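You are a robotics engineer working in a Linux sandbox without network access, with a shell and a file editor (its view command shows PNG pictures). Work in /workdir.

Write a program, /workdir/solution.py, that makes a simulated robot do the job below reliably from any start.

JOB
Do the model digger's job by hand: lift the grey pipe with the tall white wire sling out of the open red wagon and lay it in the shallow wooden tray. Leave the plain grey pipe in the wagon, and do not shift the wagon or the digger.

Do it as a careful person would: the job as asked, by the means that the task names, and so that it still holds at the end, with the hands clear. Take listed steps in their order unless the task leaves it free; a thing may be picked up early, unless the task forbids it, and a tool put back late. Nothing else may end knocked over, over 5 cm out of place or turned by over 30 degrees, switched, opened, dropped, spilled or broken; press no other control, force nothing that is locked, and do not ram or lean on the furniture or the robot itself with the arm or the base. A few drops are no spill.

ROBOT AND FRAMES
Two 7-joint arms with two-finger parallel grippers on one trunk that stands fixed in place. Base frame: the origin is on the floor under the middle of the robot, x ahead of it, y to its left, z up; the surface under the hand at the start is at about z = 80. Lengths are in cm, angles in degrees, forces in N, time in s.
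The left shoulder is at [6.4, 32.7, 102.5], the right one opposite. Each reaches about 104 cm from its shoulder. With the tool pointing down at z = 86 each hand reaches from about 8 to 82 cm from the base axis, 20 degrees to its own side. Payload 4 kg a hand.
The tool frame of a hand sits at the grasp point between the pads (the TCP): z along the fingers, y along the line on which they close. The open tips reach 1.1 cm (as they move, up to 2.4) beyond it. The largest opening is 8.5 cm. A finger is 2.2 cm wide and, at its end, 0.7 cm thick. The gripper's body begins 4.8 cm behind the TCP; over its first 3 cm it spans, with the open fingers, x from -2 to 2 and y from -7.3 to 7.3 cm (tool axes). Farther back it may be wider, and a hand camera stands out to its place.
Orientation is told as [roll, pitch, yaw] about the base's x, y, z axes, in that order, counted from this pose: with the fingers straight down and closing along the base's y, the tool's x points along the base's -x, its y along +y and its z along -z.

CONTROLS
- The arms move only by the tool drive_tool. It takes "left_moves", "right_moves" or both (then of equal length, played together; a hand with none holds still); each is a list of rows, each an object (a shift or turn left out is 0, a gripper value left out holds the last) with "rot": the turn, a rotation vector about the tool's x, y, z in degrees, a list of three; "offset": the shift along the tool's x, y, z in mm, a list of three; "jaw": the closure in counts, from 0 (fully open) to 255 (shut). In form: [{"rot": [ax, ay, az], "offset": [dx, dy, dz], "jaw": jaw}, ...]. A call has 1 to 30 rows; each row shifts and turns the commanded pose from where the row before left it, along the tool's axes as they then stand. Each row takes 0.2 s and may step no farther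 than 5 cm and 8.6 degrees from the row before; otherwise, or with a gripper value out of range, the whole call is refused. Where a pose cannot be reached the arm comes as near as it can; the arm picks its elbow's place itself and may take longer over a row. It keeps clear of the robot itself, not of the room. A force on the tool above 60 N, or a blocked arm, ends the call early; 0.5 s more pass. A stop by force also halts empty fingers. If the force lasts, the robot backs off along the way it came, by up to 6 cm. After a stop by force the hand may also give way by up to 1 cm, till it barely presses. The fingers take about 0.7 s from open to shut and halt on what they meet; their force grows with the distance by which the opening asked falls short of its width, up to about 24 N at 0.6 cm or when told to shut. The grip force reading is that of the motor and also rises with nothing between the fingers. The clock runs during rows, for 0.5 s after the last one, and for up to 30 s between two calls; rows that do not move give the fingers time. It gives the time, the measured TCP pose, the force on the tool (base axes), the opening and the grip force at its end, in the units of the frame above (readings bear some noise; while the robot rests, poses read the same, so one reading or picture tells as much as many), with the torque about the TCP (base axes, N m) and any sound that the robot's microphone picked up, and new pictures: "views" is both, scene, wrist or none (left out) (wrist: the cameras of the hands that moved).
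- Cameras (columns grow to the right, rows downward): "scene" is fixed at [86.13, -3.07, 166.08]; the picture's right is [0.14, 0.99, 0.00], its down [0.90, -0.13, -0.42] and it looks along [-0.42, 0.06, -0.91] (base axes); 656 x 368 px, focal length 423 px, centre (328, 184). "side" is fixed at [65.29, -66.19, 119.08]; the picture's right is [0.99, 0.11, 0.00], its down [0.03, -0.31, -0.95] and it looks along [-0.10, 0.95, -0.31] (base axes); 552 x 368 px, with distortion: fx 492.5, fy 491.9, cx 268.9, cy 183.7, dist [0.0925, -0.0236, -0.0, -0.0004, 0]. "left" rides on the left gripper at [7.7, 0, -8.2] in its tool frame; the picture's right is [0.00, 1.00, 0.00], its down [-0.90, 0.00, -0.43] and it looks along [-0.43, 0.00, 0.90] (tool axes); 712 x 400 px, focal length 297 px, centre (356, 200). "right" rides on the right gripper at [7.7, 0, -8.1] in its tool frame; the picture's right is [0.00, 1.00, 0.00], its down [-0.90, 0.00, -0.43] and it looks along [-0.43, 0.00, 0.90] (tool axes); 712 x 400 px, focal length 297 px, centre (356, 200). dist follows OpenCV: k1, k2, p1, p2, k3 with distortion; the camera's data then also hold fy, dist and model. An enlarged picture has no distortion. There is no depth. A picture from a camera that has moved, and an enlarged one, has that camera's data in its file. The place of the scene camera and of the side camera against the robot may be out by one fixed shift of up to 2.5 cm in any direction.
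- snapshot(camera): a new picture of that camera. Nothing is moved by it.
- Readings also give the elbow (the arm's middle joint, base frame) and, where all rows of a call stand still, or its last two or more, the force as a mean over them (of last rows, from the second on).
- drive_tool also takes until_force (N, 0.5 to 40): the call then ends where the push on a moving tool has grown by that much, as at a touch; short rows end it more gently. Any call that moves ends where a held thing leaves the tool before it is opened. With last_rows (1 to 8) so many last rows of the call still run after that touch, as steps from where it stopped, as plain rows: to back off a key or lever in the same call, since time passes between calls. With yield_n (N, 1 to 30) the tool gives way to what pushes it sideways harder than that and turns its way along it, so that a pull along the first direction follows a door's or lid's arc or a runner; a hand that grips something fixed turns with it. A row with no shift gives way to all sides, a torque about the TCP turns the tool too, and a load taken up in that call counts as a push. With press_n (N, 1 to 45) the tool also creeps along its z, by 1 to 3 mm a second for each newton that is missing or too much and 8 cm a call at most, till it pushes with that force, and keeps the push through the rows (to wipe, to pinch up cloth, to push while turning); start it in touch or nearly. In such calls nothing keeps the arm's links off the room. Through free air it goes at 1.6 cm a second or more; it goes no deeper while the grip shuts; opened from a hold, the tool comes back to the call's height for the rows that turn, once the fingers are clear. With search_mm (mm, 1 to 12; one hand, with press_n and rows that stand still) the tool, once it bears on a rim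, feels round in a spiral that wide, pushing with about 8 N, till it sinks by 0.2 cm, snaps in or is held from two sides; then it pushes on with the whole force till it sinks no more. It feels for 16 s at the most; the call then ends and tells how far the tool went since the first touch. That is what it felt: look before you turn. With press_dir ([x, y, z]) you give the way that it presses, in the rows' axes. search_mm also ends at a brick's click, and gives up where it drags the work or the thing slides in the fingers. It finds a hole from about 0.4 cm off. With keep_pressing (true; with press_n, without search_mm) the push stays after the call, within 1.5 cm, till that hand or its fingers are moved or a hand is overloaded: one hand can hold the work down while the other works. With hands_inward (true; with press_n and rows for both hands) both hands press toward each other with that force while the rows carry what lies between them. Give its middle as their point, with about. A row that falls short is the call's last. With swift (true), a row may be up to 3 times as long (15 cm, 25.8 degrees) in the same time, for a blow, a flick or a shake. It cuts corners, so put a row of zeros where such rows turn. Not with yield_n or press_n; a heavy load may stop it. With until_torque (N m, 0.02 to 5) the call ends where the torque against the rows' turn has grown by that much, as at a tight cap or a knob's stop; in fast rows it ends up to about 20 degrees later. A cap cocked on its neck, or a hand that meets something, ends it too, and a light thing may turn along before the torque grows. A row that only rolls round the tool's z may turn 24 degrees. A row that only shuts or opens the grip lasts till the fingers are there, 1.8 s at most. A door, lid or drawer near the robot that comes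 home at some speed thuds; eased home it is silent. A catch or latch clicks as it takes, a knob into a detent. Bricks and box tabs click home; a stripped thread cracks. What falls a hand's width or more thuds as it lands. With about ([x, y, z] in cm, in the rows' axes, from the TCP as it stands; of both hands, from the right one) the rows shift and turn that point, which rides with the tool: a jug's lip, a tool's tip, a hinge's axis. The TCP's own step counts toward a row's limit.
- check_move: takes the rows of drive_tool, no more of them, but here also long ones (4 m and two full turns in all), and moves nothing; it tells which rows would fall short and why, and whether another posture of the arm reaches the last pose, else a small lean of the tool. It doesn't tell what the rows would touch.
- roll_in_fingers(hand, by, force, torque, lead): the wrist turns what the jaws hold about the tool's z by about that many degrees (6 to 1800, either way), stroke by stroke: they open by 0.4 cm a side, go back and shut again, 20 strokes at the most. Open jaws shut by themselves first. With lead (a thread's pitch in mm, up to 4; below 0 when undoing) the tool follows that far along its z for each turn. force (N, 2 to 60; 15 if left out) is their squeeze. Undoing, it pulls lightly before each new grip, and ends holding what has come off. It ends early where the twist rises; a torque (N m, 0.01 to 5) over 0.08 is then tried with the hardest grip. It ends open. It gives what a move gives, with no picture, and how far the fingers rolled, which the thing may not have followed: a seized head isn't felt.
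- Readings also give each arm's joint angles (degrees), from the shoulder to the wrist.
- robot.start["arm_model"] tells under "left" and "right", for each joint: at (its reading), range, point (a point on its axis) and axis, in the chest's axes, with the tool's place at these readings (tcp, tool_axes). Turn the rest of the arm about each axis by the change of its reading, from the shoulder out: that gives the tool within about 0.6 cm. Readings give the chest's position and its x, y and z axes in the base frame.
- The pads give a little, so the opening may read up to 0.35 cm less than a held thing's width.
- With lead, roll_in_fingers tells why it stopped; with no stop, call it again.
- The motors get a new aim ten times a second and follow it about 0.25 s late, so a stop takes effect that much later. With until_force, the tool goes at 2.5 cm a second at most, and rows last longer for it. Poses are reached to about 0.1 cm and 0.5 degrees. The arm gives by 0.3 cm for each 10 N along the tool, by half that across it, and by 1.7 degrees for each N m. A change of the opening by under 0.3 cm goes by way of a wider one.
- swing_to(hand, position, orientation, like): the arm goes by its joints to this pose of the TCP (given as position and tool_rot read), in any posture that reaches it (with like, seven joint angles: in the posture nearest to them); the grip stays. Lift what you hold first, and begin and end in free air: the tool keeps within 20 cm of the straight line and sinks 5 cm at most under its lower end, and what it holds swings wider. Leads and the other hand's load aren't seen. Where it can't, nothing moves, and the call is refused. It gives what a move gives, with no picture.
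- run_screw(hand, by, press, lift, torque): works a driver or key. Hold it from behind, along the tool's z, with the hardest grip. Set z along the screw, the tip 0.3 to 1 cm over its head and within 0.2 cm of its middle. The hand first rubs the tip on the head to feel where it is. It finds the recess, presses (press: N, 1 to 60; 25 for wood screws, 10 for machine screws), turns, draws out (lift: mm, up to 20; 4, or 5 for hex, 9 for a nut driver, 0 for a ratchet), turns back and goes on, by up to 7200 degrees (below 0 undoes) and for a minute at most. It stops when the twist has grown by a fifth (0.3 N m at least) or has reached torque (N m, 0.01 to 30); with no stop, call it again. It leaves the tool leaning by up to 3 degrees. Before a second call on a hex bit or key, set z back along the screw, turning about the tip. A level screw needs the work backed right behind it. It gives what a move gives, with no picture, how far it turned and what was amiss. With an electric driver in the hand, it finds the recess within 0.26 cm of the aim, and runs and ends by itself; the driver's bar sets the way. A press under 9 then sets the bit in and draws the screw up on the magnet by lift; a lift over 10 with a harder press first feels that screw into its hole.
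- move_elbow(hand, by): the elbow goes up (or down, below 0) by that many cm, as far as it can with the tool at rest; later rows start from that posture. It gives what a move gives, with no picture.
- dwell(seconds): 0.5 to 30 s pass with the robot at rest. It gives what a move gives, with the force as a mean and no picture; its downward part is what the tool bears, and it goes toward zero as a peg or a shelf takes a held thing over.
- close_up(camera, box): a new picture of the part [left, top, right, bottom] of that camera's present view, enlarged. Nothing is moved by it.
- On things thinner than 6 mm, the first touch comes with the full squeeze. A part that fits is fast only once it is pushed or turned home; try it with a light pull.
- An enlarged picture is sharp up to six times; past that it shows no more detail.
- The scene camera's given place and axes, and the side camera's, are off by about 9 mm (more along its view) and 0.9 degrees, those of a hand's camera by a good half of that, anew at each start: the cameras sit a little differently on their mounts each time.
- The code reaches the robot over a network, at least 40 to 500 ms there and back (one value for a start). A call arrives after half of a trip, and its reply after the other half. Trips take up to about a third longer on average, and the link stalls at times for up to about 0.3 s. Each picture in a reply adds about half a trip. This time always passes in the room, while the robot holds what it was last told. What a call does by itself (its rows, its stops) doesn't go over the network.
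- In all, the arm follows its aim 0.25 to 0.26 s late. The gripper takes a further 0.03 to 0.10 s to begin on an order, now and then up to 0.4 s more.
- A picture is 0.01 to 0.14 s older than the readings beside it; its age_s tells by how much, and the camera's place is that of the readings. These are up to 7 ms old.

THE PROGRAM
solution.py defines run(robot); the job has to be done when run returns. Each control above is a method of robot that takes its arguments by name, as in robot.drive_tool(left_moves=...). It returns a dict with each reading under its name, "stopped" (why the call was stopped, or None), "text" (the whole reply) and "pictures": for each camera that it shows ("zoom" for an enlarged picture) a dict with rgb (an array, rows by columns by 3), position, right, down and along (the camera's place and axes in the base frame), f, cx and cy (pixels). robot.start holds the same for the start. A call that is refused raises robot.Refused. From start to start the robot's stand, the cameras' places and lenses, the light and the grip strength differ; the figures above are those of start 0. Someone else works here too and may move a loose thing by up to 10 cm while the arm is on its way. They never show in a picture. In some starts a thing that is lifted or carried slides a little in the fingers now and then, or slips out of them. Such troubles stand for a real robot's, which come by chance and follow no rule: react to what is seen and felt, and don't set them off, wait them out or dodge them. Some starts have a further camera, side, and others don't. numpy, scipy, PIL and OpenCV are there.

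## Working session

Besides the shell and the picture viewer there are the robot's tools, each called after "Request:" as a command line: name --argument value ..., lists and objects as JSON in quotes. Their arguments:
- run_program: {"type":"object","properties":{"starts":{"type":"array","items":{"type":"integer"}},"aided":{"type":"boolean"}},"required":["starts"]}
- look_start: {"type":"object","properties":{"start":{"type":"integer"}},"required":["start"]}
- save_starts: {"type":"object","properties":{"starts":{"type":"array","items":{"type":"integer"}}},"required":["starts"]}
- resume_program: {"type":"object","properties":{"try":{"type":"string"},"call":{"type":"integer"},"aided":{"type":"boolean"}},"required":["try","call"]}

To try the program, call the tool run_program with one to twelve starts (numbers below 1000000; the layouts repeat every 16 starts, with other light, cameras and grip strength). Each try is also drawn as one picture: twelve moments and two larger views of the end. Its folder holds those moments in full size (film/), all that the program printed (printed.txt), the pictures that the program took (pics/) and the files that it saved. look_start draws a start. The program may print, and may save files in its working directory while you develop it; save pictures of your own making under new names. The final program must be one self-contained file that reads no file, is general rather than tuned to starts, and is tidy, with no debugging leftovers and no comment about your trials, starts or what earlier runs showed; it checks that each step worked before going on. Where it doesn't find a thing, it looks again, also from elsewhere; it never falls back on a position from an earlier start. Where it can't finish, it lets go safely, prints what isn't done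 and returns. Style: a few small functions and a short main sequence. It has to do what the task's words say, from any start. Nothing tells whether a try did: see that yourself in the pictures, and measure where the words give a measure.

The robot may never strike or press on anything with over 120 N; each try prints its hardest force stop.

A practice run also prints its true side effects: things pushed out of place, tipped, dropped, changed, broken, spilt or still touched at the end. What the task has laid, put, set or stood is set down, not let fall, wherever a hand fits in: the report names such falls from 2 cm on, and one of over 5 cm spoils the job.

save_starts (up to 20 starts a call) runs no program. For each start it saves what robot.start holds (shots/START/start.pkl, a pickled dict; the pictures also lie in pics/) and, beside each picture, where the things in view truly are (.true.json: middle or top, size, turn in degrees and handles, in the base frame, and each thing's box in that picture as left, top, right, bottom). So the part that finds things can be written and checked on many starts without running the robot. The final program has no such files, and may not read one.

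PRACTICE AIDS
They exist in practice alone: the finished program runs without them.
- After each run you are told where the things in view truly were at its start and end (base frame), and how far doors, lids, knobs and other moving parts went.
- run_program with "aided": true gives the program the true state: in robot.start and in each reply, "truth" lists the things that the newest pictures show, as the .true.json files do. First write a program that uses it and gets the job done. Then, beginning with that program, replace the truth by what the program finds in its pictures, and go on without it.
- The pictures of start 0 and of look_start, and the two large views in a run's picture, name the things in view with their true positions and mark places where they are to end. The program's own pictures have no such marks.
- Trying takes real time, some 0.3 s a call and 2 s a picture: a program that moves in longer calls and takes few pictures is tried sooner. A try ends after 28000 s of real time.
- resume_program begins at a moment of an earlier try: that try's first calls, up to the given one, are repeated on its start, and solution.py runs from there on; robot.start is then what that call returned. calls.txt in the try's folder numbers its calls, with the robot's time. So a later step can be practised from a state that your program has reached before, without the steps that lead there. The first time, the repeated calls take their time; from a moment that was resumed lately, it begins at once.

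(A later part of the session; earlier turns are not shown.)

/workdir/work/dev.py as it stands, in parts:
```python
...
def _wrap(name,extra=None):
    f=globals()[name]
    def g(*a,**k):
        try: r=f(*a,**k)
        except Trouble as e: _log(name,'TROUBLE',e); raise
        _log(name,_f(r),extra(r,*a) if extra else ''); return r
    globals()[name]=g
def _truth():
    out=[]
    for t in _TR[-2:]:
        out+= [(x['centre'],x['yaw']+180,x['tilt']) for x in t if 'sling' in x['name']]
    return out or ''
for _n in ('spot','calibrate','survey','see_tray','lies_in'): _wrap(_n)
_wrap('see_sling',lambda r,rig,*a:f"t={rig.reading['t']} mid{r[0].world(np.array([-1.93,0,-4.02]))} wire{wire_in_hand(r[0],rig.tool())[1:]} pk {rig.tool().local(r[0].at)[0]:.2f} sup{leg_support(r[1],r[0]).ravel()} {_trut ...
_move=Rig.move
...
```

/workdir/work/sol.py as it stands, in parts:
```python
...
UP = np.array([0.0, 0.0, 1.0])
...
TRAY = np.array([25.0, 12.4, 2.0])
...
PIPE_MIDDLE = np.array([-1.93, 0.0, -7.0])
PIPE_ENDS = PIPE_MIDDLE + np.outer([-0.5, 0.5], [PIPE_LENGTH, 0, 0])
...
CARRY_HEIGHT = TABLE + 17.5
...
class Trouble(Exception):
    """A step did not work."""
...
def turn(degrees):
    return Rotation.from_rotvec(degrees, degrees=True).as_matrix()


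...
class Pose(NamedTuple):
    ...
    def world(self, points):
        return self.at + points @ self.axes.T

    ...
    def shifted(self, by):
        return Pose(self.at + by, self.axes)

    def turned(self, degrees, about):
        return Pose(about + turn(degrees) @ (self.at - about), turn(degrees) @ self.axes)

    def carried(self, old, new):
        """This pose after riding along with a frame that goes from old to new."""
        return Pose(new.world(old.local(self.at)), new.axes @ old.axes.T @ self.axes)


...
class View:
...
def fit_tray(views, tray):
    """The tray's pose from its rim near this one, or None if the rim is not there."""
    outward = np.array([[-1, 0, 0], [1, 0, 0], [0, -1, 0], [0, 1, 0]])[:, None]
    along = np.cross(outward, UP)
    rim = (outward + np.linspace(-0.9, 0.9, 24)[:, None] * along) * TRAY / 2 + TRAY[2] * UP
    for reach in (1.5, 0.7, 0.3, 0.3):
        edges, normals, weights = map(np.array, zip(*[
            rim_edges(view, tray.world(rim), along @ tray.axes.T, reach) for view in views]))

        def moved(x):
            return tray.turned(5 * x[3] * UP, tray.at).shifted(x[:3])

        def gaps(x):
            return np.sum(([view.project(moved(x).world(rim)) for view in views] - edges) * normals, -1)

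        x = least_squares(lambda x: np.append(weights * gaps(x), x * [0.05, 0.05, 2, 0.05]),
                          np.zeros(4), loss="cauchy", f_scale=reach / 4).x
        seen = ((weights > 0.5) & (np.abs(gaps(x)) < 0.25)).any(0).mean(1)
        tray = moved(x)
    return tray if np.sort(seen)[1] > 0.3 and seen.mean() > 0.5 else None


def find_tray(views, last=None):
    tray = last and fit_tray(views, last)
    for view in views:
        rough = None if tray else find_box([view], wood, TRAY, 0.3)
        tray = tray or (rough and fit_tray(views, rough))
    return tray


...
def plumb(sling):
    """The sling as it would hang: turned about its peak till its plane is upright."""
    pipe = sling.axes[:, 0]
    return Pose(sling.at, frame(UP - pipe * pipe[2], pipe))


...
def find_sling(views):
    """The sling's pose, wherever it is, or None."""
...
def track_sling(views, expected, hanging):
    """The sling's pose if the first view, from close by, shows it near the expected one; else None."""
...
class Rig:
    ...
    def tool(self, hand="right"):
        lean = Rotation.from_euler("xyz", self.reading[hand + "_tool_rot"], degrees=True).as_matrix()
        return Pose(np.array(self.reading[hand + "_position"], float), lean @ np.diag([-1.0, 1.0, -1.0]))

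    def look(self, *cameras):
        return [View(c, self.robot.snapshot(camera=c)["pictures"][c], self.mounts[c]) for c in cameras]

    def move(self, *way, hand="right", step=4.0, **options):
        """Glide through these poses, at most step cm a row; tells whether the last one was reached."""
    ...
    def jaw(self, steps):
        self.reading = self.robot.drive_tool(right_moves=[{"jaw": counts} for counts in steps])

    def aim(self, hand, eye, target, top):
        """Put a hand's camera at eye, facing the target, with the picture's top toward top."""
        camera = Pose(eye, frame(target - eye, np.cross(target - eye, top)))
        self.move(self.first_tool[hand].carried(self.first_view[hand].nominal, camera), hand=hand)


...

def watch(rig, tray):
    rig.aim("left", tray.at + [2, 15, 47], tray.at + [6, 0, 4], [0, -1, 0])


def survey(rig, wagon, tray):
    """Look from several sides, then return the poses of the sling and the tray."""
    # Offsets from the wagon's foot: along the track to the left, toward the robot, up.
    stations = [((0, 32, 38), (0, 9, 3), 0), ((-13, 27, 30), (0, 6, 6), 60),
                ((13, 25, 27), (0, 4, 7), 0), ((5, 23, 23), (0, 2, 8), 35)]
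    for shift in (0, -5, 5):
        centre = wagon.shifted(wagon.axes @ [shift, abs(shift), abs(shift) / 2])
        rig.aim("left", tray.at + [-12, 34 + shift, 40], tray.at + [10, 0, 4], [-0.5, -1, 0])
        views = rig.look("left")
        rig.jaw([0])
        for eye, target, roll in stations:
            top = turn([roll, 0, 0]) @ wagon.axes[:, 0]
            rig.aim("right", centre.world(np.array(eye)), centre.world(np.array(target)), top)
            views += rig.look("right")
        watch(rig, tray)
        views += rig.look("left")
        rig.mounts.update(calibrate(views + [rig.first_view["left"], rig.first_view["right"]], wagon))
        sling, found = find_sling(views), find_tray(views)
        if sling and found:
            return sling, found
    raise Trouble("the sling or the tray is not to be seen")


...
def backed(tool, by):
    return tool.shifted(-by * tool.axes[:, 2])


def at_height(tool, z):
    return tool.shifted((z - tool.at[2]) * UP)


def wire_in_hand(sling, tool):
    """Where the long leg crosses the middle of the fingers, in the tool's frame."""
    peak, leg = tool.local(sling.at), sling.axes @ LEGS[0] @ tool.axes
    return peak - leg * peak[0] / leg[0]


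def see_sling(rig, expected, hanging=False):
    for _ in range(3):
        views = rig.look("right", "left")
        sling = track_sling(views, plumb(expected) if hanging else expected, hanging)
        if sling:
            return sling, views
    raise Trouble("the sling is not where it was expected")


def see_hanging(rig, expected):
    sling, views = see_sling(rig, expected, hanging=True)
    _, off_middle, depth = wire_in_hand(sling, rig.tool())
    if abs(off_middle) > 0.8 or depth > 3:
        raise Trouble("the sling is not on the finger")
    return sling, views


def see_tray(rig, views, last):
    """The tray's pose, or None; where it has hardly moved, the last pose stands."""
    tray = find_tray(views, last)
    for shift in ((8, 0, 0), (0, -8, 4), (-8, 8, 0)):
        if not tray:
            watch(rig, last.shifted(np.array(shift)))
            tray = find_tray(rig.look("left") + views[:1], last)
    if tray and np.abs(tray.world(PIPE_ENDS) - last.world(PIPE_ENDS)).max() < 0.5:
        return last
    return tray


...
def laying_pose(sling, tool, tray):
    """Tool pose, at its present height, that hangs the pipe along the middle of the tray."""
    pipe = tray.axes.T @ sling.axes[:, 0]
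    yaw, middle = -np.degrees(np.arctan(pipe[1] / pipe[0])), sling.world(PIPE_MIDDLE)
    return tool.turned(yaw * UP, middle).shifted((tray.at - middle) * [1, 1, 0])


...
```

View /workdir/work/m.png

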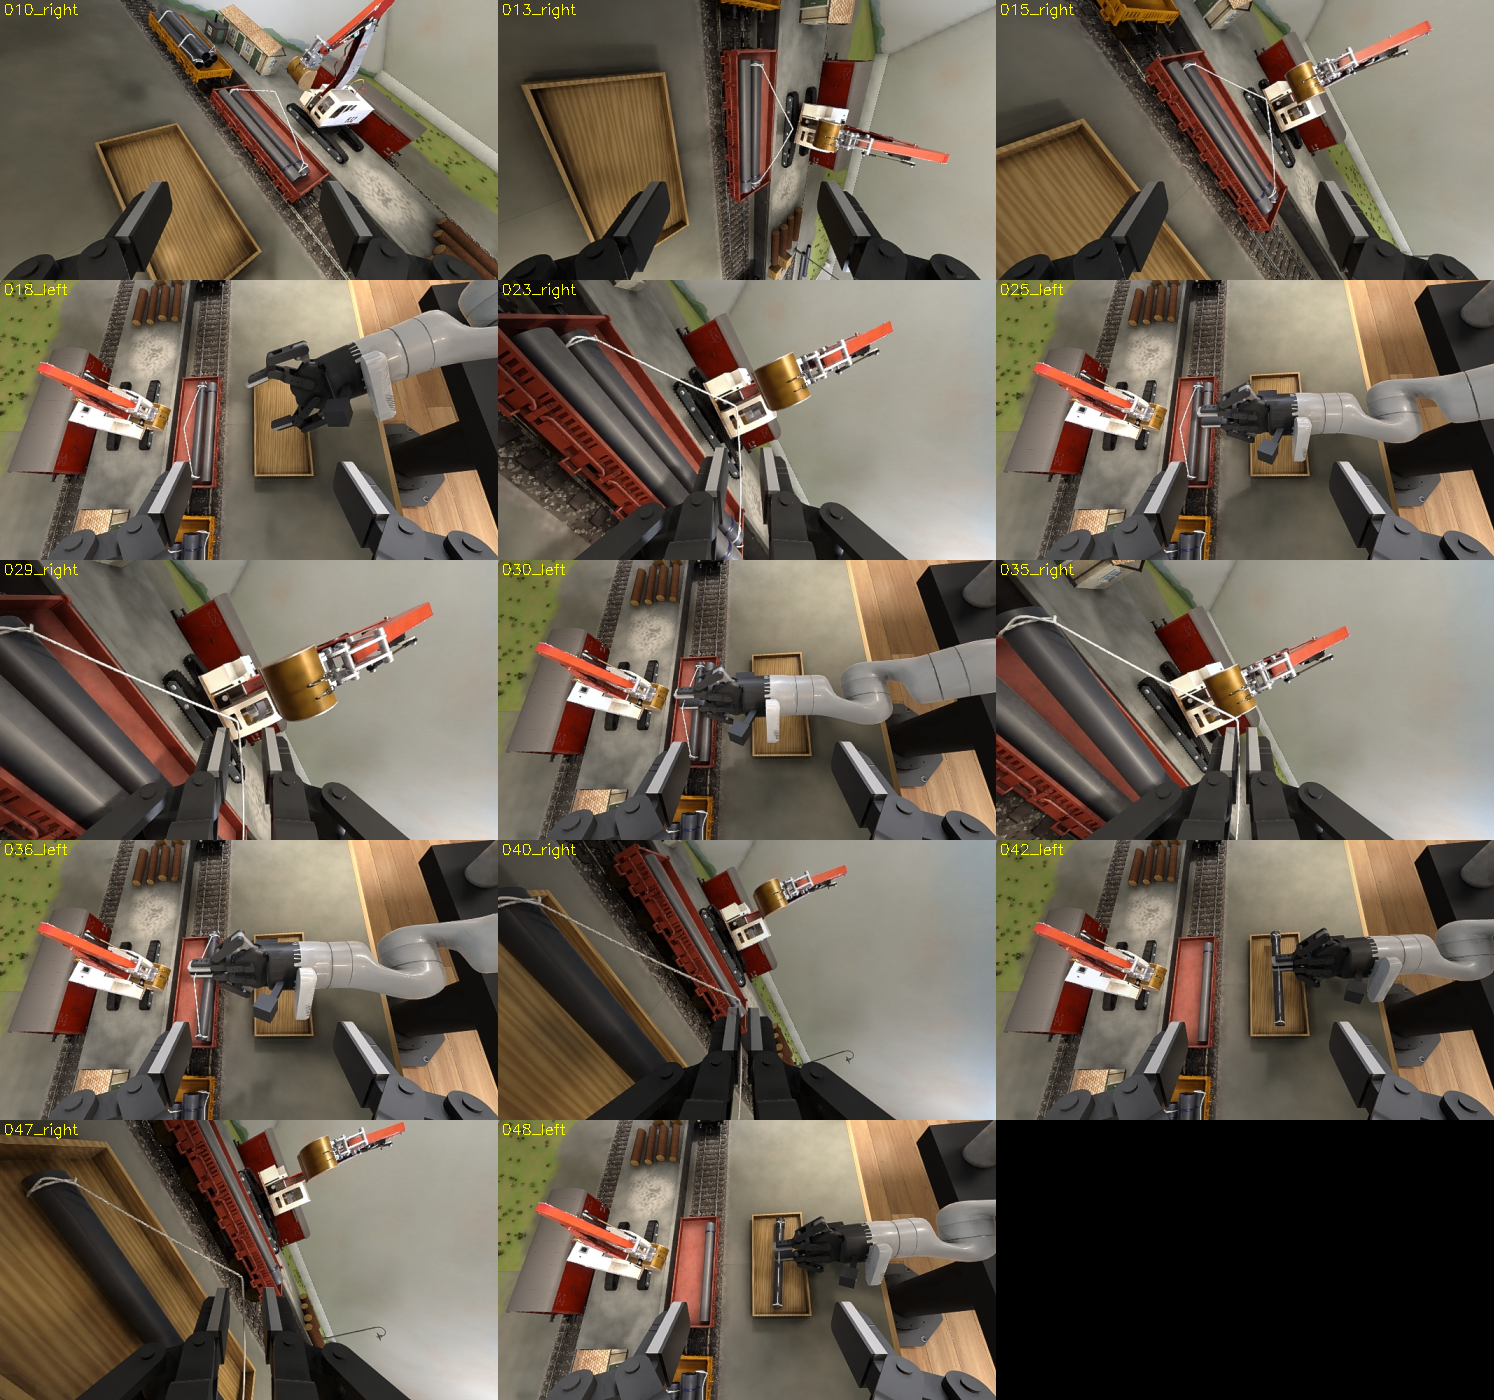

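Request:
run_program --starts '[16,17,18,19]' --aided true

```text
start 16: the program ran to its end; ended at 84 s after 41 calls; force stops 0; side effects: none; picture: runs/016_start16/film.png
truly, at the start (base frame, cm): pipe with the wire sling middle [78.9, 7.7, 89.2], turned -90.0 degrees; pipe tray top [61.0, 5.0, 80.3], turned -90.0 degrees; pipe tray middle [61.0, 5.0, 81.0], turned -90.0 degrees; red wagon coupling loop middle [79.4, -7.1, 83.3], turned to -0.0 degrees (shut 0.0, open 50.0); red wagon first wheelset middle [79.4, -4.1, 82.3], turned to 0.0 degrees (shut 0.0, open 360.0); grey pipe middle [76.5, 7.9, 86.3], turned -90.0 degrees; bucket link middle [82.0, 9.1, 101.2], turned to 0.0 degrees (shut 0.0, open 80.0)
truly, at the end (base frame, cm): pipe with the wire sling middle [61.0, 5.2, 84.4], turned -92.0 degrees; pipe tray top [61.0, 5.0, 80.3], turned -90.0 degrees; pipe tray middle [61.0, 5.0, 81.0], turned -90.0 degrees; bucket link middle [82.0, 9.1, 101.2], turned to 0.0 degrees (shut 0.0, open 80.0); bucket rocker middle [83.2, 8.8, 101.9], turned to -0.0 degrees (shut 0.0, open 80.0); lifting hook middle [80.8, 9.3, 98.3], turned to -0.0 degrees (shut 0.0, open 70.0); digger coupler middle [82.7, 8.9, 99.6], turned to -0.0 degrees (shut 0.0, open 22.0); servo push rod middle [85.0, 6.8, 104.2], turned to 0.0 degrees (shut 0.0, open 80.0); grey pipe middle [76.5, 7.9, 86.3], turned -90.0 degrees; digger stick middle [87.1, 7.7, 105.3], turned to -0.0 degrees (shut 0.0, open 28.0); servo horn middle [87.1, 6.4, 106.1], turned to -0.0 degrees (shut 0.0, open 80.0); brown digger bucket middle [83.1, 8.8, 96.9], turned -117.0 degrees; red wagon middle [79.4, 7.5, 84.0], turned -90.0 degrees; red wagon second wheelset middle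 [79.4, 1.2, 82.3], turned to 0.0 degrees (shut 0.0, open 360.0); red wagon first wheelset middle [79.4, -4.1, 82.3], turned to 0.0 degrees (shut 0.0, open 360.0); red wagon third wheelset middle [79.4, 13.6, 82.3], turned to 0.0 degrees (shut 0.0, open 360.0)
truly, parts that move: red wagon coupling loop turns from 0 (shut) to 50 (open) degrees: -0 at the start, -0 to -0 on the way, -0 at the end; red wagon first wheelset turns from 0 (shut) to 360 (open) degrees: 0 at the start, 0 to 0 on the way, 0 at the end; bucket link turns from 0 (shut) to 80 (open) degrees: 0 at the start, 0 to 0 on the way, 0 at the end; yellow wagon second wheelset turns from 0 (shut) to 360 (open) degrees: -0 at the start, -0 to -0 on the way, -0 at the end; yellow wagon first wheelset turns from 0 (shut) to 360 (open) degrees: -0 at the start, -0 to -0 on the way, -0 at the end; yellow wagon coupling loop turns from 0 (shut) to 50 (open) degrees: -0 at the start, -0 to -0 on the way, -0 at the end; bucket rocker turns from 0 (shut) to 80 (open) degrees: -0 at the start, -0 to -0 on the way, -0 at the end; digger coupler turns from 0 (shut) to 22 (open) degrees: -0 at the start, -0 to -0 on the way, -0 at the end
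Done: the slung pipe lies in the tray.

start 17: the program ran to its end; ended at 76 s after 41 calls; force stops 0; side effects: none; picture: runs/016_start17/film.png
truly, at the start (base frame, cm): pipe with the wire sling middle [83.9, 2.7, 89.2], turned -90.0 degrees; pipe tray top [66.0, 0.0, 80.3], turned -90.0 degrees; pipe tray middle [66.0, 0.0, 81.0], turned -90.0 degrees
truly, at the end (base frame, cm): pipe with the wire sling middle [66.0, -0.1, 84.4], turned -93.0 degrees; pipe tray top [66.0, 0.0, 80.3], turned -90.0 degrees; pipe tray middle [66.0, 0.0, 81.0], turned -90.0 degrees; bucket link middle [87.0, 4.0, 101.2], turned to 0.0 degrees (shut 0.0, open 80.0); bucket rocker middle [88.2, 3.7, 101.9], turned to -0.0 degrees (shut 0.0, open 80.0); lifting hook middle [85.8, 4.3, 98.3], turned to -0.0 degrees (shut 0.0, open 70.0); digger coupler middle [87.7, 3.9, 99.6], turned to -0.0 degrees (shut 0.0, open 22.0); grey pipe middle [81.5, 2.9, 86.3], turned -90.0 degrees; servo push rod middle [90.0, 1.8, 104.2], turned to 0.0 degrees (shut 0.0, open 80.0); digger stick middle [92.1, 2.7, 105.3], turned to -0.0 degrees (shut 0.0, open 28.0); servo horn middle [92.1, 1.4, 106.1], turned to -0.0 degrees (shut 0.0, open 80.0); brown digger bucket middle [88.1, 3.7, 96.9], turned -117.0 degrees; red wagon middle [84.4, 2.5, 84.0], turned -90.0 degrees; stick push rod middle [95.6, 2.0, 107.3], turned to 0.0 degrees (shut 0.0, open 80.0); red wagon second wheelset middle [84.4, -3.8, 82.3], turned to 0.0 degrees (shut 0.0, open 360.0); red wagon third wheelset middle [84.4, 8.6, 82.3], turned to 0.0 degrees (shut 0.0, open 360.0)
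truly, parts that move: yellow wagon second wheelset turns from 0 (shut) to 360 (open) degrees: -0 at the start, -0 to -0 on the way, -0 at the end; lifting hook turns from 0 (shut) to 70 (open) degrees: -0 at the start, -0 to -0 on the way, -0 at the end; bucket link turns from 0 (shut) to 80 (open) degrees: 0 at the start, 0 to 0 on the way, 0 at the end; yellow wagon first wheelset turns from 0 (shut) to 360 (open) degrees: -0 at the start, -0 to -0 on the way, -0 at the end; yellow wagon coupling loop turns from 0 (shut) to 50 (open) degrees: -0 at the start, -0 to -0 on the way, -0 at the end; yellow wagon third wheelset turns from 0 (shut) to 360 (open) degrees: -0 at the start, -0 to -0 on the way, -0 at the end; bucket rocker turns from 0 (shut) to 80 (open) degrees: -0 at the start, -0 to -0 on the way, -0 at the end; digger coupler turns from 0 (shut) to 22 (open) degrees: -0 at the start, -0 to -0 on the way, -0 at the end
Done: the slung pipe lies in the tray.

start 18: the program ran to its end; ended at 93 s after 41 calls; force stops 0; side effects: none; picture: runs/016_start18/film.png
truly, at the start (base frame, cm): pipe with the wire sling middle [78.9, 2.7, 89.2], turned -90.0 degrees; pipe tray top [61.0, 0.0, 80.3], turned -90.0 degrees; tied bundle of pipes middle [77.7, 33.3, 87.2], turned -90.0 degrees; pipe tray middle [61.0, 0.0, 81.0], turned -90.0 degrees; yellow wagon middle [79.4, 32.8, 84.0], turned -90.0 degrees; yellow wagon second wheelset middle [79.4, 26.5, 82.3], turned to -0.0 degrees (shut 0.0, open 360.0); yellow wagon coupling loop middle [79.4, 18.1, 83.3], turned to -0.0 degrees (shut 0.0, open 50.0); yellow wagon first wheelset middle [79.4, 21.2, 82.3], turned to -0.0 degrees (shut 0.0, open 360.0); pipe with the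 small wire loop middle [81.3, 34.5, 87.1], turned -90.0 degrees; lifting hook middle [80.8, 4.3, 98.3], turned to -0.0 degrees (shut 0.0, open 70.0); red wagon fourth wheelset middle [79.4, 13.8, 82.3], turned to 0.0 degrees (shut 0.0, open 360.0); bucket link middle [82.0, 4.0, 101.2], turned to 0.0 degrees (shut 0.0, open 80.0); grey pipe middle [76.5, 2.9, 86.3], turned -90.0 degrees; yellow wagon third wheelset middle [79.4, 38.9, 82.3], turned to -0.0 degrees (shut 0.0, open 360.0); brown digger bucket middle [83.1, 3.7, 96.9], turned -117.0 degrees; digger coupler middle [82.7, 3.9, 99.6], turned to -0.0 degrees (shut 0.0, open 22.0)
truly, at the end (base frame, cm): pipe with the wire sling middle [61.0, -0.4, 84.4], turned -92.0 degrees; pipe tray top [61.0, 0.0, 80.3], turned -90.0 degrees; pipe tray middle [61.0, 0.0, 81.0], turned -90.0 degrees; bucket link middle [82.0, 4.0, 101.2], turned to 0.0 degrees (shut 0.0, open 80.0); bucket rocker middle [83.2, 3.7, 101.9], turned to -0.0 degrees (shut 0.0, open 80.0); lifting hook middle [80.8, 4.3, 98.3], turned to -0.0 degrees (shut 0.0, open 70.0); grey pipe middle [76.5, 2.9, 86.3], turned -90.0 degrees; digger coupler middle [82.7, 3.9, 99.6], turned to -0.0 degrees (shut 0.0, open 22.0); servo push rod middle [85.0, 1.8, 104.2], turned to 0.0 degrees (shut 0.0, open 80.0); digger stick middle [87.1, 2.7, 105.3], turned to -0.0 degrees (shut 0.0, open 28.0); brown digger bucket middle [83.1, 3.7, 96.9], turned -117.0 degrees; servo horn middle [87.1, 1.4, 106.1], turned to -0.0 degrees (shut 0.0, open 80.0); red wagon middle [79.4, 2.5, 84.0], turned -90.0 degrees; red wagon second wheelset middle [79.4, -3.8, 82.3], turned to 0.0 degrees (shut 0.0, open 360.0); stick servo horn middle [90.4, 1.9, 104.8], turned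 to -0.0 degrees (shut 0.0, open 80.0); red wagon first wheelset middle [79.4, -9.1, 82.3], turned to 0.0 degrees (shut 0.0, open 360.0)
truly, parts that move: yellow wagon second wheelset turns from 0 (shut) to 360 (open) degrees: -0 at the start, -0 to -0 on the way, -0 at the end; yellow wagon coupling loop turns from 0 (shut) to 50 (open) degrees: -0 at the start, -0 to -0 on the way, -0 at the end; yellow wagon first wheelset turns from 0 (shut) to 360 (open) degrees: -0 at the start, -0 to -0 on the way, -0 at the end; lifting hook turns from 0 (shut) to 70 (open) degrees: -0 at the start, -0 to -0 on the way, -0 at the end; red wagon fourth wheelset turns from 0 (shut) to 360 (open) degrees: 0 at the start, 0 to 0 on the way, 0 at the end; bucket link turns from 0 (shut) to 80 (open) degrees: 0 at the start, 0 to 0 on the way, 0 at the end; yellow wagon third wheelset turns from 0 (shut) to 360 (open) degrees: -0 at the start, -0 to -0 on the way, -0 at the end; digger coupler turns from 0 (shut) to 22 (open) degrees: -0 at the start, -0 to -0 on the way, -0 at the end
Done: the slung pipe lies in the tray.

start 19: the program ran to its end; ended at 78 s after 41 calls; force stops 0; side effects: none; picture: runs/016_start19/film.png
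truly, at the start (base frame, cm): pipe with the wire sling middle [78.9, 7.7, 89.2], turned -90.0 degrees; pipe tray top [61.0, 5.0, 80.3], turned -90.0 degrees; pipe tray middle [61.0, 5.0, 81.0], turned -90.0 degrees; bucket link middle [82.0, 9.1, 101.2], turned to 0.0 degrees (shut 0.0, open 80.0); bucket rocker middle [83.2, 8.8, 101.9], turned to -0.0 degrees (shut 0.0, open 80.0); digger coupler middle [82.7, 8.9, 99.6], turned to -0.0 degrees (shut 0.0, open 22.0); red wagon coupling loop middle [79.4, -7.1, 83.3], turned to -0.0 degrees (shut 0.0, open 50.0)
truly, at the end (base frame, cm): pipe with the wire sling middle [61.0, 5.1, 84.4], turned -92.0 degrees; pipe tray top [61.0, 5.0, 80.3], turned -90.0 degrees; pipe tray middle [61.0, 5.0, 81.0], turned -90.0 degrees; bucket link middle [82.0, 9.1, 101.2], turned to 0.0 degrees (shut 0.0, open 80.0); bucket rocker middle [83.2, 8.8, 101.9], turned to -0.0 degrees (shut 0.0, open 80.0); lifting hook middle [80.8, 9.3, 98.3], turned to -0.0 degrees (shut 0.0, open 70.0); digger coupler middle [82.7, 8.9, 99.6], turned to -0.0 degrees (shut 0.0, open 22.0); grey pipe middle [76.5, 7.9, 86.3], turned -90.0 degrees; servo push rod middle [85.0, 6.8, 104.2], turned to 0.0 degrees (shut 0.0, open 80.0); digger stick middle [87.1, 7.7, 105.3], turned to -0.0 degrees (shut 0.0, open 28.0); servo horn middle [87.1, 6.4, 106.1], turned to -0.0 degrees (shut 0.0, open 80.0); brown digger bucket middle [83.1, 8.8, 96.9], turned -117.0 degrees; red wagon middle [79.4, 7.5, 84.0], turned -90.0 degrees; stick push rod middle [90.6, 7.1, 107.3], turned to 0.0 degrees (shut 0.0, open 80.0); stick servo horn middle [90.4, 6.9, 104.8], turned to -0.0 degrees (shut 0.0, open 80.0); red wagon second wheelset middle [79.4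, 1.2, 82.3], turned to 0.0 degrees (shut 0.0, open 360.0)
truly, parts that move: bucket link turns from 0 (shut) to 80 (open) degrees: 0 at the start, 0 to 0 on the way, 0 at the end; bucket rocker turns from 0 (shut) to 80 (open) degrees: -0 at the start, -0 to -0 on the way, -0 at the end; digger coupler turns from 0 (shut) to 22 (open) degrees: -0 at the start, -0 to -0 on the way, -0 at the end; red wagon coupling loop turns from 0 (shut) to 50 (open) degrees: -0 at the start, -0 to -0 on the way, -0 at the end; yellow wagon second wheelset turns from 0 (shut) to 360 (open) degrees: -0 at the start, -0 to -0 on the way, -0 at the end; yellow wagon first wheelset turns from 0 (shut) to 360 (open) degrees: -0 at the start, -0 to -0 on the way, -0 at the end; yellow wagon coupling loop turns from 0 (shut) to 50 (open) degrees: -0 at the start, -0 to -0 on the way, -0 at the end; red wagon fourth wheelset turns from 0 (shut) to 360 (open) degrees: 0 at the start, 0 to 0 on the way, 0 at the end
Done: the slung pipe lies in the tray.
```

```bash
cd /workdir; for s in 16 17 18 19; do echo == $s; grep -v -e see_tray -e lies_in -e spot runs/016_start$s/log.txt | sed -E 's/^see_sling \[[^]]*\]//' | cut -c1-200; done
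```

```text
== 16
calibrate {'left': array([ 0.32,  0.04,  0.52,  0.14, -0.25,  0.42]), 'right': array([ 0.18, -0.06,  0.01, -0.12, -0.08, -0.15])} 
survey [79.08  9.72 93.2 ][ 1.5 -0.1 90. ] [60.98  5.13 80.02][ 0.  0. 90.] 
[ 1.7 -0.6 89.8]  t=39.3 mid[78.99  7.66 89.15] wire[-0.28  6.09] pk 1.80 sup[0.79 0.86 1.   1.  ] [([78.9, 7.7, 89.2], 90.0, 0), ([78.9, 7.7, 89.2], 90.0, 0)]
[ 1.7  0.1 89.7]  t=45.7 mid[78.95  7.74 89.21] wire[-0.37  1.03] pk 2.07 sup[0.66 0.97 0.76 1.  ] [([78.9, 7.7, 89.2], 90.0, 0), ([78.9, 7.7, 89.2], 90.0, 0)]
[ 0.  -2.2 90.2]  t=54.1 mid[74.85  8.18 94.27] wire[-0.17  0.91] pk 2.18 sup[0.65 0.92 0.66 1.  ] [([74.9, 8.1, 94.2], 89.0, 3), ([74.8, 8.1, 94.3], 90.0, 2)]
[-0.  -2.4 88.1]  t=64.3 mid[61.13  4.78 87.91] wire[-0.1   1.11] pk 1.95 sup[0.56 0.97 0.69 0.99] [([61.0, 4.9, 87.9], 89.0, 3), ([61.1, 4.9, 87.9], 88.0, 4)]
[ 2.1  0.1 87.6]  t=74.0 mid[61.01  5.22 84.46] wire[-0.11  1.16] pk 2.32 sup[0.5  0.95 0.68 0.89] [([61.0, 5.2, 84.4], 88.0, 0), ([61.0, 5.2, 84.4], 88.0, 0)]
[ 1.7  0.2 87.5]  t=83.2 mid[61.02  5.19 84.39] wire[-8.21 10.25] pk -1.61 sup[0.77 0.74 1.   0.86] [([61.0, 5.2, 84.4], 88.0, 0), ([61.0, 5.2, 84.4], 88.0, 0)]
== 17
calibrate {'left': array([ 0.05,  0.17,  1.66, -0.39, -0.07,  0.54]), 'right': array([-0.43,  0.08, -0.65, -0.02,  0.46, -0.4 ])} 
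survey [84.06  4.78 93.18][ 1.4  0.1 89.9] [65.95  0.14 79.95][ 0.  0. 90.] 
[ 1.9 -0.  90.1]  t=36.7 mid[83.87  2.88 89.19] wire[-0.26  6.02] pk 2.25 sup[0.77 0.89 1.   1.  ] [([83.9, 2.7, 89.2], 90.0, 0), ([83.9, 2.7, 89.2], 90.0, 0)]
[ 1.8 -0.2 89.9]  t=42.2 mid[83.86  2.8  89.23] wire[-0.21  1.12] pk 1.95 sup[0.78 0.94 0.72 1.  ] [([83.9, 2.7, 89.2], 90.0, 0), ([83.9, 2.7, 89.2], 90.0, 0)]
[ 0.  -2.9 89.6]  t=49.7 mid[80.    3.02 94.33] wire[-0.05  1.01] pk 1.94 sup[0.6  0.95 0.74 1.  ] [([80.2, 2.9, 94.2], 88.0, 3), ([80.0, 2.9, 94.2], 89.0, 2)]
[ 0.  -2.  89.5]  t=58.8 mid[66.13 -0.12 88.08] wire[-0.14  1.13] pk 1.87 sup[0.73 0.87 0.73 0.99] [([66.0, -0.2, 88.1], 90.0, 2), ([66.1, -0.2, 88.1], 89.0, 3)]
[ 2.5 -0.1 86.9]  t=67.8 mid[65.96 -0.02 84.49] wire[0.01 1.2 ] pk 2.02 sup[0.6  0.97 0.71 0.83] [([66.0, -0.1, 84.4], 87.0, 0), ([66.0, -0.1, 84.4], 87.0, 0)]
[ 1.9 -0.1 86.9]  t=75.9 mid[65.99 -0.03 84.49] wire[-7.68 10.36] pk -1.83 sup[0.83 0.82 1.   0.75] [([66.0, -0.1, 84.4], 87.0, 0), ([66.0, -0.1, 84.4], 87.0, 0)]
== 18
calibrate {'left': array([ 0.31,  0.34, -0.08, -0.13, -0.15, -0.31]), 'right': array([-0.16, -0.04, -0.61, -0.12, -0.51, -0.07])} 
survey [78.98  4.63 93.23][ 1.9 -0.1 90. ] [60.88 -0.   80.08][ 0.  0. 90.] 
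[ 1.7 -0.5 90.3]  t=43.4 mid[78.86  2.7  89.21] wire[-0.29  5.97] pk 1.95 sup[0.75 0.87 1.   1.  ] [([78.9, 2.7, 89.2], 90.0, 0), ([78.9, 2.7, 89.2], 90.0, 0)]
[ 1.9 -0.3 90.2]  t=50.5 mid[78.84  2.71 89.23] wire[-0.34  1.18] pk 2.11 sup[0.67 0.98 0.69 1.  ] [([78.9, 2.7, 89.2], 90.0, 0), ([78.9, 2.7, 89.2], 90.0, 0)]
[ 0.  -2.7 88. ]  t=60.0 mid[75.04  2.76 94.25] wire[-0.07  1.15] pk 1.96 sup[0.72 0.87 0.7  1.  ] [([75.1, 2.8, 94.2], 88.0, 3), ([75.2, 2.8, 94.2], 88.0, 4)]
[ 0.  -3.2 88.4]  t=70.6 mid[61.01 -0.39 88.07] wire[-0.07  1.24] pk 1.66 sup[0.72 0.89 0.72 0.95] [([61.1, -0.3, 88.0], 89.0, 5), ([61.1, -0.3, 88.1], 89.0, 5)]
[ 2.   0.2 87.3]  t=81.2 mid[60.85 -0.37 84.47] wire[-0.01  1.3 ] pk 1.67 sup[0.61 0.97 0.66 0.97] [([61.0, -0.4, 84.4], 88.0, 0), ([61.0, -0.4, 84.4], 88.0, 0)]
[ 0.8  0.2 87.7]  t=91.3 mid[60.91 -0.46 84.5 ] wire[-8.01 10.36] pk -2.35 sup[0.76 0.73 1.   0.97] [([61.0, -0.4, 84.4], 88.0, 0), ([61.0, -0.4, 84.4], 88.0, 0)]
== 19
calibrate {'left': array([ 0.36,  0.09,  0.32, -0.52,  0.19, -0.7 ]), 'right': array([-0.07,  0.03,  0.21, -0.34, -0.39, -0.01])} 
survey [79.14  9.63 93.19][ 1.8 -0.  89.9] [61.02  5.   80.05][ 0.   0.  90.1] 
[ 1.9 -0.3 89.9]  t=37.7 mid[79.01  7.63 89.18] wire[-0.41  6.04] pk 2.02 sup[0.86 0.94 1.   1.  ] [([78.9, 7.7, 89.2], 90.0, 0), ([78.9, 7.7, 89.2], 90.0, 0)]
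[ 1.9  0.1 89.7]  t=43.2 mid[79.01  7.62 89.18] wire[-0.36  1.13] pk 2.03 sup[0.64 0.98 0.77 1.  ] [([78.9, 7.7, 89.2], 90.0, 0), ([78.9, 7.7, 89.2], 90.0, 0)]
[-0.  -2.  88.3]  t=51.0 mid[75.37  7.9  94.34] wire[-0.14  1.23] pk 2.03 sup[0.65 0.96 0.7  1.  ] [([75.2, 8.0, 94.4], 89.0, 3), ([75.3, 8.0, 94.3], 88.0, 3)]
[-0.  -3.  90.4]  t=60.4 mid[61.    4.77 88.13] wire[-0.01  1.21] pk 1.91 sup[0.61 0.89 0.64 0.97] [([60.9, 5.0, 88.1], 90.0, 3), ([60.9, 5.0, 88.1], 90.0, 3)]
[-0.1  0.6 88.2]  t=69.7 mid[61.05  5.18 84.46] wire[-0.07  1.26] pk 2.40 sup[0.51 1.   0.64 0.76] [([61.0, 5.1, 84.4], 88.0, 0), ([61.0, 5.1, 84.4], 88.0, 0)]
[ 1.4 -0.1 87.9]  t=77.9 mid[61.03  5.01 84.44] wire[-7.92 10.29] pk -1.76 sup[0.84 0.88 0.97 0.72] [([61.0, 5.1, 84.4], 88.0, 0), ([61.0, 5.1, 84.4], 88.0, 0)]
```

```bash
cd /workdir && cat > work/dev_drag.py <<'EOF'

# ---- dev: drag the tray after the survey (test harness only)
DRAG=np.array(%s,float); GRIP=np.array(%s,float)
_survey=survey; _done=[]
def survey(rig,wagon,tray):
    r=_survey(rig,wagon,tray)
    if not _done:
        _done.append(1); t=r[1]; home=rig.tool()
        axes=turn([0,-35,0])@np.diag([-1.,1,-1]); tip=t.at+GRIP+[0,0,1.1]
        p=Pose(tip-2.4*axes[:,2],axes)
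        rig.jaw([255]); rig.move(p.shifted(10*UP)); rig.move(p,step=1.5); rig.move(p.shifted(DRAG),step=1.5); rig.move(p.shifted(DRAG+10*UP),step=2); rig.move(home)
    return r
EOF
python - <<'EOF'
s=open('/workdir/work/dev_drag.py').read()
open('/workdir/solution.py','w').write(open('/workdir/work/sol.py').read()+open('/workdir/work/dev.py').read()+s%('[-9.5,0,0]','[-3.6,1.5,0]'))
EOF
```

```text
(no output)
```

Request:
run_program --starts '[22]' --aided true

```text
start 22: the program ran to its end; ended at 123 s after 51 calls; force stops 0; side effects: pipe tray was pushed out of place; picture: runs/017_start22/film.png
truly, at the start (base frame, cm): pipe with the wire sling middle [78.9, 7.7, 89.2], turned -90.0 degrees; pipe tray top [61.0, 5.0, 80.3], turned -90.0 degrees; pipe tray middle [61.0, 5.0, 81.0], turned -90.0 degrees; bucket link middle [82.0, 9.0, 101.2], turned to 0.0 degrees (shut 0.0, open 80.0); bucket rocker middle [83.2, 8.7, 101.9], turned to -0.0 degrees (shut 0.0, open 80.0); digger coupler middle [82.7, 8.9, 99.6], turned to -0.0 degrees (shut 0.0, open 22.0); brown digger bucket middle [83.1, 8.7, 96.9], turned -117.0 degrees; red wagon coupling loop middle [79.4, -7.2, 83.3], turned to -0.0 degrees (shut 0.0, open 50.0); grey pipe middle [76.5, 7.9, 86.3], turned -90.0 degrees; servo push rod middle [85.1, 6.8, 104.3], turned to 0.0 degrees (shut 0.0, open 80.0)
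truly, at the end (base frame, cm): pipe with the wire sling middle [52.3, 5.5, 84.4], turned -84.0 degrees; pipe tray top [51.9, 5.4, 80.3], turned -84.0 degrees; pipe tray middle [51.9, 5.4, 81.0], turned -84.0 degrees; bucket link middle [82.0, 9.0, 101.2], turned to 0.0 degrees (shut 0.0, open 80.0); bucket rocker middle [83.2, 8.7, 101.9], turned to -0.0 degrees (shut 0.0, open 80.0); lifting hook middle [80.8, 9.3, 98.3], turned to -0.0 degrees (shut 0.0, open 70.0); digger coupler middle [82.7, 8.9, 99.6], turned to -0.0 degrees (shut 0.0, open 22.0); servo push rod middle [85.1, 6.8, 104.2], turned to 0.0 degrees (shut 0.0, open 80.0); digger stick middle [87.1, 7.7, 105.3], turned to -0.0 degrees (shut 0.0, open 28.0); servo horn middle [87.1, 6.4, 106.1], turned to -0.0 degrees (shut 0.0, open 80.0); brown digger bucket middle [83.1, 8.7, 96.9], turned -117.0 degrees; grey pipe middle [76.5, 7.9, 86.3], turned -90.0 degrees; digger boom middle [91.7, 6.6, 99.1], turned to 20.0 degrees (shut 0.0, open 24.0); yellow wagon coupling loop middle [79.4, 23.1, 83.3], turned to -0.0 degrees (shut 0.0, open 50.0); tied bundle of pipes middle [77.7, 38.3, 87.2], turned -90.0 degrees; red wagon fourth wheelset middle [79.4, 18.8, 82.3], turned to 0.0 degrees (shut 0.0, open 360.0)
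truly, parts that move: bucket link turns from 0 (shut) to 80 (open) degrees: 0 at the start, 0 to 0 on the way, 0 at the end; bucket rocker turns from 0 (shut) to 80 (open) degrees: -0 at the start, -0 to -0 on the way, -0 at the end; digger coupler turns from 0 (shut) to 22 (open) degrees: -0 at the start, -0 to -0 on the way, -0 at the end; red wagon coupling loop turns from 0 (shut) to 50 (open) degrees: -0 at the start, -0 to -0 on the way, -0 at the end; servo push rod turns from 0 (shut) to 80 (open) degrees: 0 at the start, 0 to 0 on the way, 0 at the end; yellow wagon second wheelset turns from 0 (shut) to 360 (open) degrees: -0 at the start, -0 to -0 on the way, -0 at the end; yellow wagon first wheelset turns from 0 (shut) to 360 (open) degrees: -0 at the start, -0 to -0 on the way, -0 at the end; yellow wagon coupling loop turns from 0 (shut) to 50 (open) degrees: -0 at the start, -0 to -0 on the way, -0 at the end
Done: the slung pipe lies in the tray.
```

```bash
cd /workdir && cat > work/lg.sh <<'EOF'
#!/bin/bash
for d in "$@"; do echo "== $d"; grep -v -e lies_in -e '^spot' -e '^calibrate {' $d/log.txt | sed -E 's/^see_sling \[[^]]*\]//; s/ +/ /g' | cut -c1-190; done
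EOF
chmod +x work/lg.sh; work/lg.sh runs/017_start22
```

```text
== runs/017_start22
survey [79.06 9.57 93.12][ 1.8 -0.1 89.9] [60.88 4.99 80. ][ 0. 0. 90.] 
[ 2. -0.2 89.8] t=64.2 mid[78.91 7.6 89.2 ] wire[-0.25 6.11] pk 2.14 sup[0.8 0.9 1. 1. ] [([78.9, 7.7, 89.2], 90.0, 0), ([78.9, 7.7, 89.2], 90.0, 0)]
[ 1.7 -0.3 89.8] t=71.0 mid[78.91 7.62 89.19] wire[-0.44 1.04] pk 2.02 sup[0.8 0.94 0.69 1. ] [([78.9, 7.7, 89.2], 90.0, 0), ([78.9, 7.7, 89.2], 90.0, 0)]
[-0. -2.5 87.9] t=80.1 mid[75.07 7.7 94.21] wire[-0.08 1.15] pk 1.98 sup[0.81 0.86 0.71 1. ] [([75.1, 7.8, 94.2], 88.0, 3), ([75.1, 7.8, 94.2], 88.0, 3)]
[ 0. -2.9 90.7] t=90.5 mid[60.65 4.61 87.88] wire[-0.02 0.98] pk 1.60 sup[0.77 0.93 0.71 1. ] [([60.7, 4.7, 87.8], 90.0, 3), ([60.7, 4.7, 87.8], 91.0, 3)]
see_tray [52.12 5.54 80.44][ 0. 0. 96.2] 
[ 0. -3.4 94.8] t=101.3 mid[52.16 5.05 88.33] wire[-0.01 1.11] pk 1.20 sup[0.75 0.89 0.62 0.9 ] [([52.2, 5.1, 88.3], 95.0, 4), ([52.2, 5.1, 88.3], 95.0, 4)]
see_tray [52.12 5.54 80.44][ 0. 0. 96.2] 
[ 2.4 0.1 95.8] t=111.7 mid[52.24 5.44 84.47] wire[-0.33 1.25] pk 1.37 sup[0.7 0.97 0.79 0.93] [([52.3, 5.5, 84.4], 96.0, 0), ([52.3, 5.5, 84.4], 96.0, 0)]
[ 0.9 0.8 95.8] t=121.7 mid[52.26 5.46 84.47] wire[-8.6 9.61] pk -2.67 sup[0.66 1. 0.95 0.89] [([52.3, 5.5, 84.4], 96.0, 0), ([52.3, 5.5, 84.4], 96.0, 0)]
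see_tray [51.71 5.3 80.06][ 0. 0. 95.8] 
```

View /workdir/runs/017_start22/film.png

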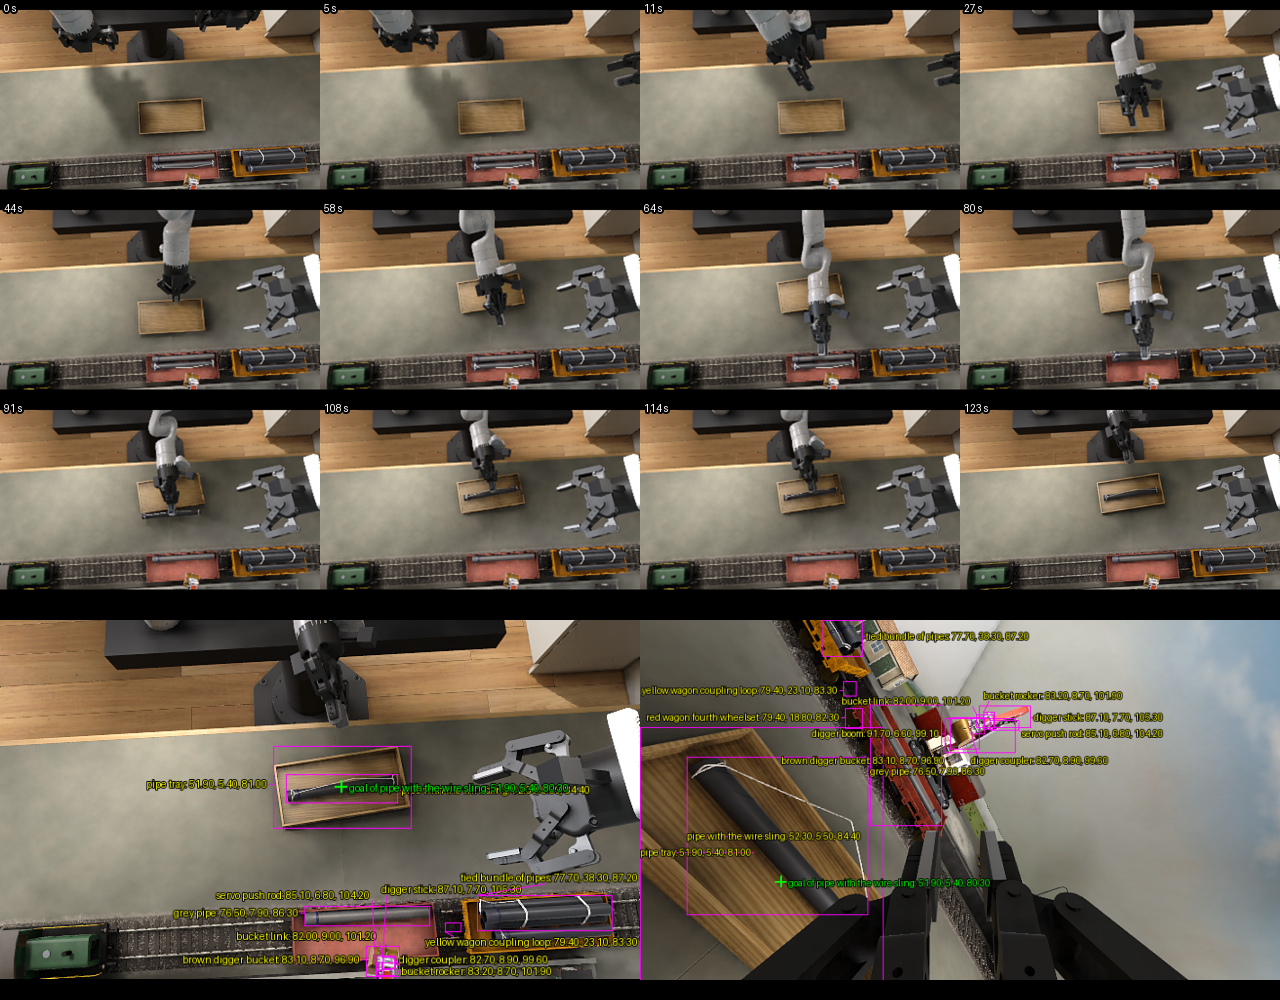

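```bash
cd /workdir && cp work/sol.py work/sol_v1.py && python - <<'EOF'
p='/workdir/work/sol.py'
s=open(p).read()
def rep(a,b):
    global s
    assert s.count(a)==1,(s.count(a),a)
    s=s.replace(a,b)
rep('''    rim = (outward + np.linspace(-0.9, 0.9, 24)[:, None] * along) * TRAY / 2 + TRAY[2] * UP
''','''    rim = (outward + np.linspace(-0.9, 0.9, 24)[:, None] * along) * TRAY / 2 + TRAY[2] * UP
    stiffness = [0.05, 0.05, 2 if len(views) > 4 else 200, 0.05]  # few views cannot tell the height
''')
rep('''        x = least_squares(lambda x: np.append(weights * gaps(x), x * [0.05, 0.05, 2, 0.05]),
''','''        x = least_squares(lambda x: np.append(weights * gaps(x), stiffness * x),
''')
rep('''def see_sling(rig, expected, hanging=False):
    for _ in range(3):
        views = rig.look("right", "left")
        sling = track_sling(views, plumb(expected) if hanging else expected, hanging)
        if sling:
            return sling, views
    raise Trouble("the sling is not where it was expected")


def see_hanging(rig, expected):
    sling, views = see_sling(rig, expected, hanging=True)
    _, off_middle, depth = wire_in_hand(sling, rig.tool())
    if abs(off_middle) > 0.8 or depth > 3:
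        raise Trouble("the sling is not on the finger")
    return sling, views


def see_tray(rig, views, last):
    """The tray's pose, or None; where it has hardly moved, the last pose stands."""
    tray = find_tray(views, last)
    for shift in ((8, 0, 0), (0, -8, 4), (-8, 8, 0)):
        if not tray:
            watch(rig, last.shifted(np.array(shift)))
            tray = find_tray(rig.look("left") + views[:1], last)
    if tray and np.abs(tray.world(PIPE_ENDS) - last.world(PIPE_ENDS)).max() < 0.5:
        return last
    return tray
''','''def look_round(rig, target):
    """Views of the target from two more places of the left hand, which then goes back."""
    parked, views = rig.tool("left"), []
    for shift in ((-14, 20, 0), (8, 20, 0)):
        rig.aim("left", parked.at + shift, target, [0, -1, 0])
        views += rig.look("left")
    rig.move(parked, hand="left")
    return views


def seek_sling(rig, expected, hanging):
    """The sling's pose, near the expected one or else anywhere, or None; and the hands' views."""
    for _ in range(2):
        views = rig.look("right", "left")
        sling = track_sling(views, expected, hanging)
        if sling:
            return sling, views
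    return find_sling(views + look_round(rig, expected.world(PIPE_MIDDLE))), views


def see_lying(rig, expected):
    sling, views = seek_sling(rig, expected, hanging=False)
    if not sling:
        raise Trouble("the sling is not to be seen")
    return sling, views


def see_hanging(rig, expected):
    """A sling that shows nowhere counts as still hanging, so that it is set down and not dropped."""
    sling, views = seek_sling(rig, plumb(expected), hanging=True)
    if not sling:
        print("The sling is not to be seen; it will be set down before the fingers open.")
        return plumb(expected), views
    _, off_middle, depth = wire_in_hand(sling, rig.tool())
    if abs(off_middle) > 1.2 or abs(depth) > 3:
        raise Trouble("the sling is not on the finger")
    return sling, views


def see_tray(rig, views, last):
    """The tray's pose, or None; where it has hardly moved, the last pose stands."""
    tray = find_tray(views, last) or find_tray(views + look_round(rig, last.at), last)
    if tray and np.abs(tray.world(PIPE_ENDS) - last.world(PIPE_ENDS)).max() < 0.5:
        return last
    return tray
''')
s=s.replace('see_sling(','see_lying(')
rep('''def watch(rig, tray):
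    rig.aim("left", tray.at + [2, 15, 47], tray.at + [6, 0, 4], [0, -1, 0])


''','')
rep('''        watch(rig, tray)
''','''        rig.aim("left", tray.at + [2, 15, 47], tray.at + [6, 0, 4], [0, -1, 0])
''')
rep('''    """Look from several sides, then return the poses of the sling and the tray."""''',
    '''    """Poses of the sling and the tray, seen from several sides; the left hand ends over the tray."""''')
open(p,'w').write(s)
d=open('/workdir/work/dev.py').read()
d=d.replace("_wrap('see_sling',lambda r,rig,*a:f","_wrap('seek_sling',lambda r,rig,*a:'NONE '+str(_truth()) if not r[0] else f").replace("for _n in ('spot',","for _n in ('look_round','spot',")
open('/workdir/work/dev.py','w').write(d)
EOF
sed -i 's/see_sling/seek_sling/' work/lg.sh
cat > work/dev_drop.py <<'EOF'

# ---- dev: let the pipe slip off between wagon and tray (test harness only)
OFF=np.array(%s,float); H=%s
_carry=carry; _done=[]
def carry(rig,sling,tray):
    if not _done:
        _done.append(1); t0=rig.tool(); p=laying_pose(sling,t0,tray).shifted(OFF)
        rig.move(p,step=1.3); rig.move(at_height(p,H),step=1); rig.jaw([195]); t=rig.tool()
        rig.move(t.turned([0,30,0],t.at+2*t.axes[:,2]).shifted(np.array([-3.5,0,0])),step=4); rig.jaw([243]); rig.move(at_height(backed(t,4),CARRY_HEIGHT)); sling=sling.carried(t0,rig.tool())
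    return _carry(rig,sling,tray)
EOF
cat > work/mk.py <<'EOF'
import sys
s=open('/workdir/work/sol.py').read()+open('/workdir/work/dev.py').read()
if len(sys.argv)>1: s+=open('/workdir/work/dev_%s.py'%sys.argv[1]).read()%tuple(sys.argv[2:])
open('/workdir/solution.py','w').write(s); compile(s,'s','exec')
EOF
python work/mk.py drop '[-3,-27,0]' 93
```

```text
(no output)
```

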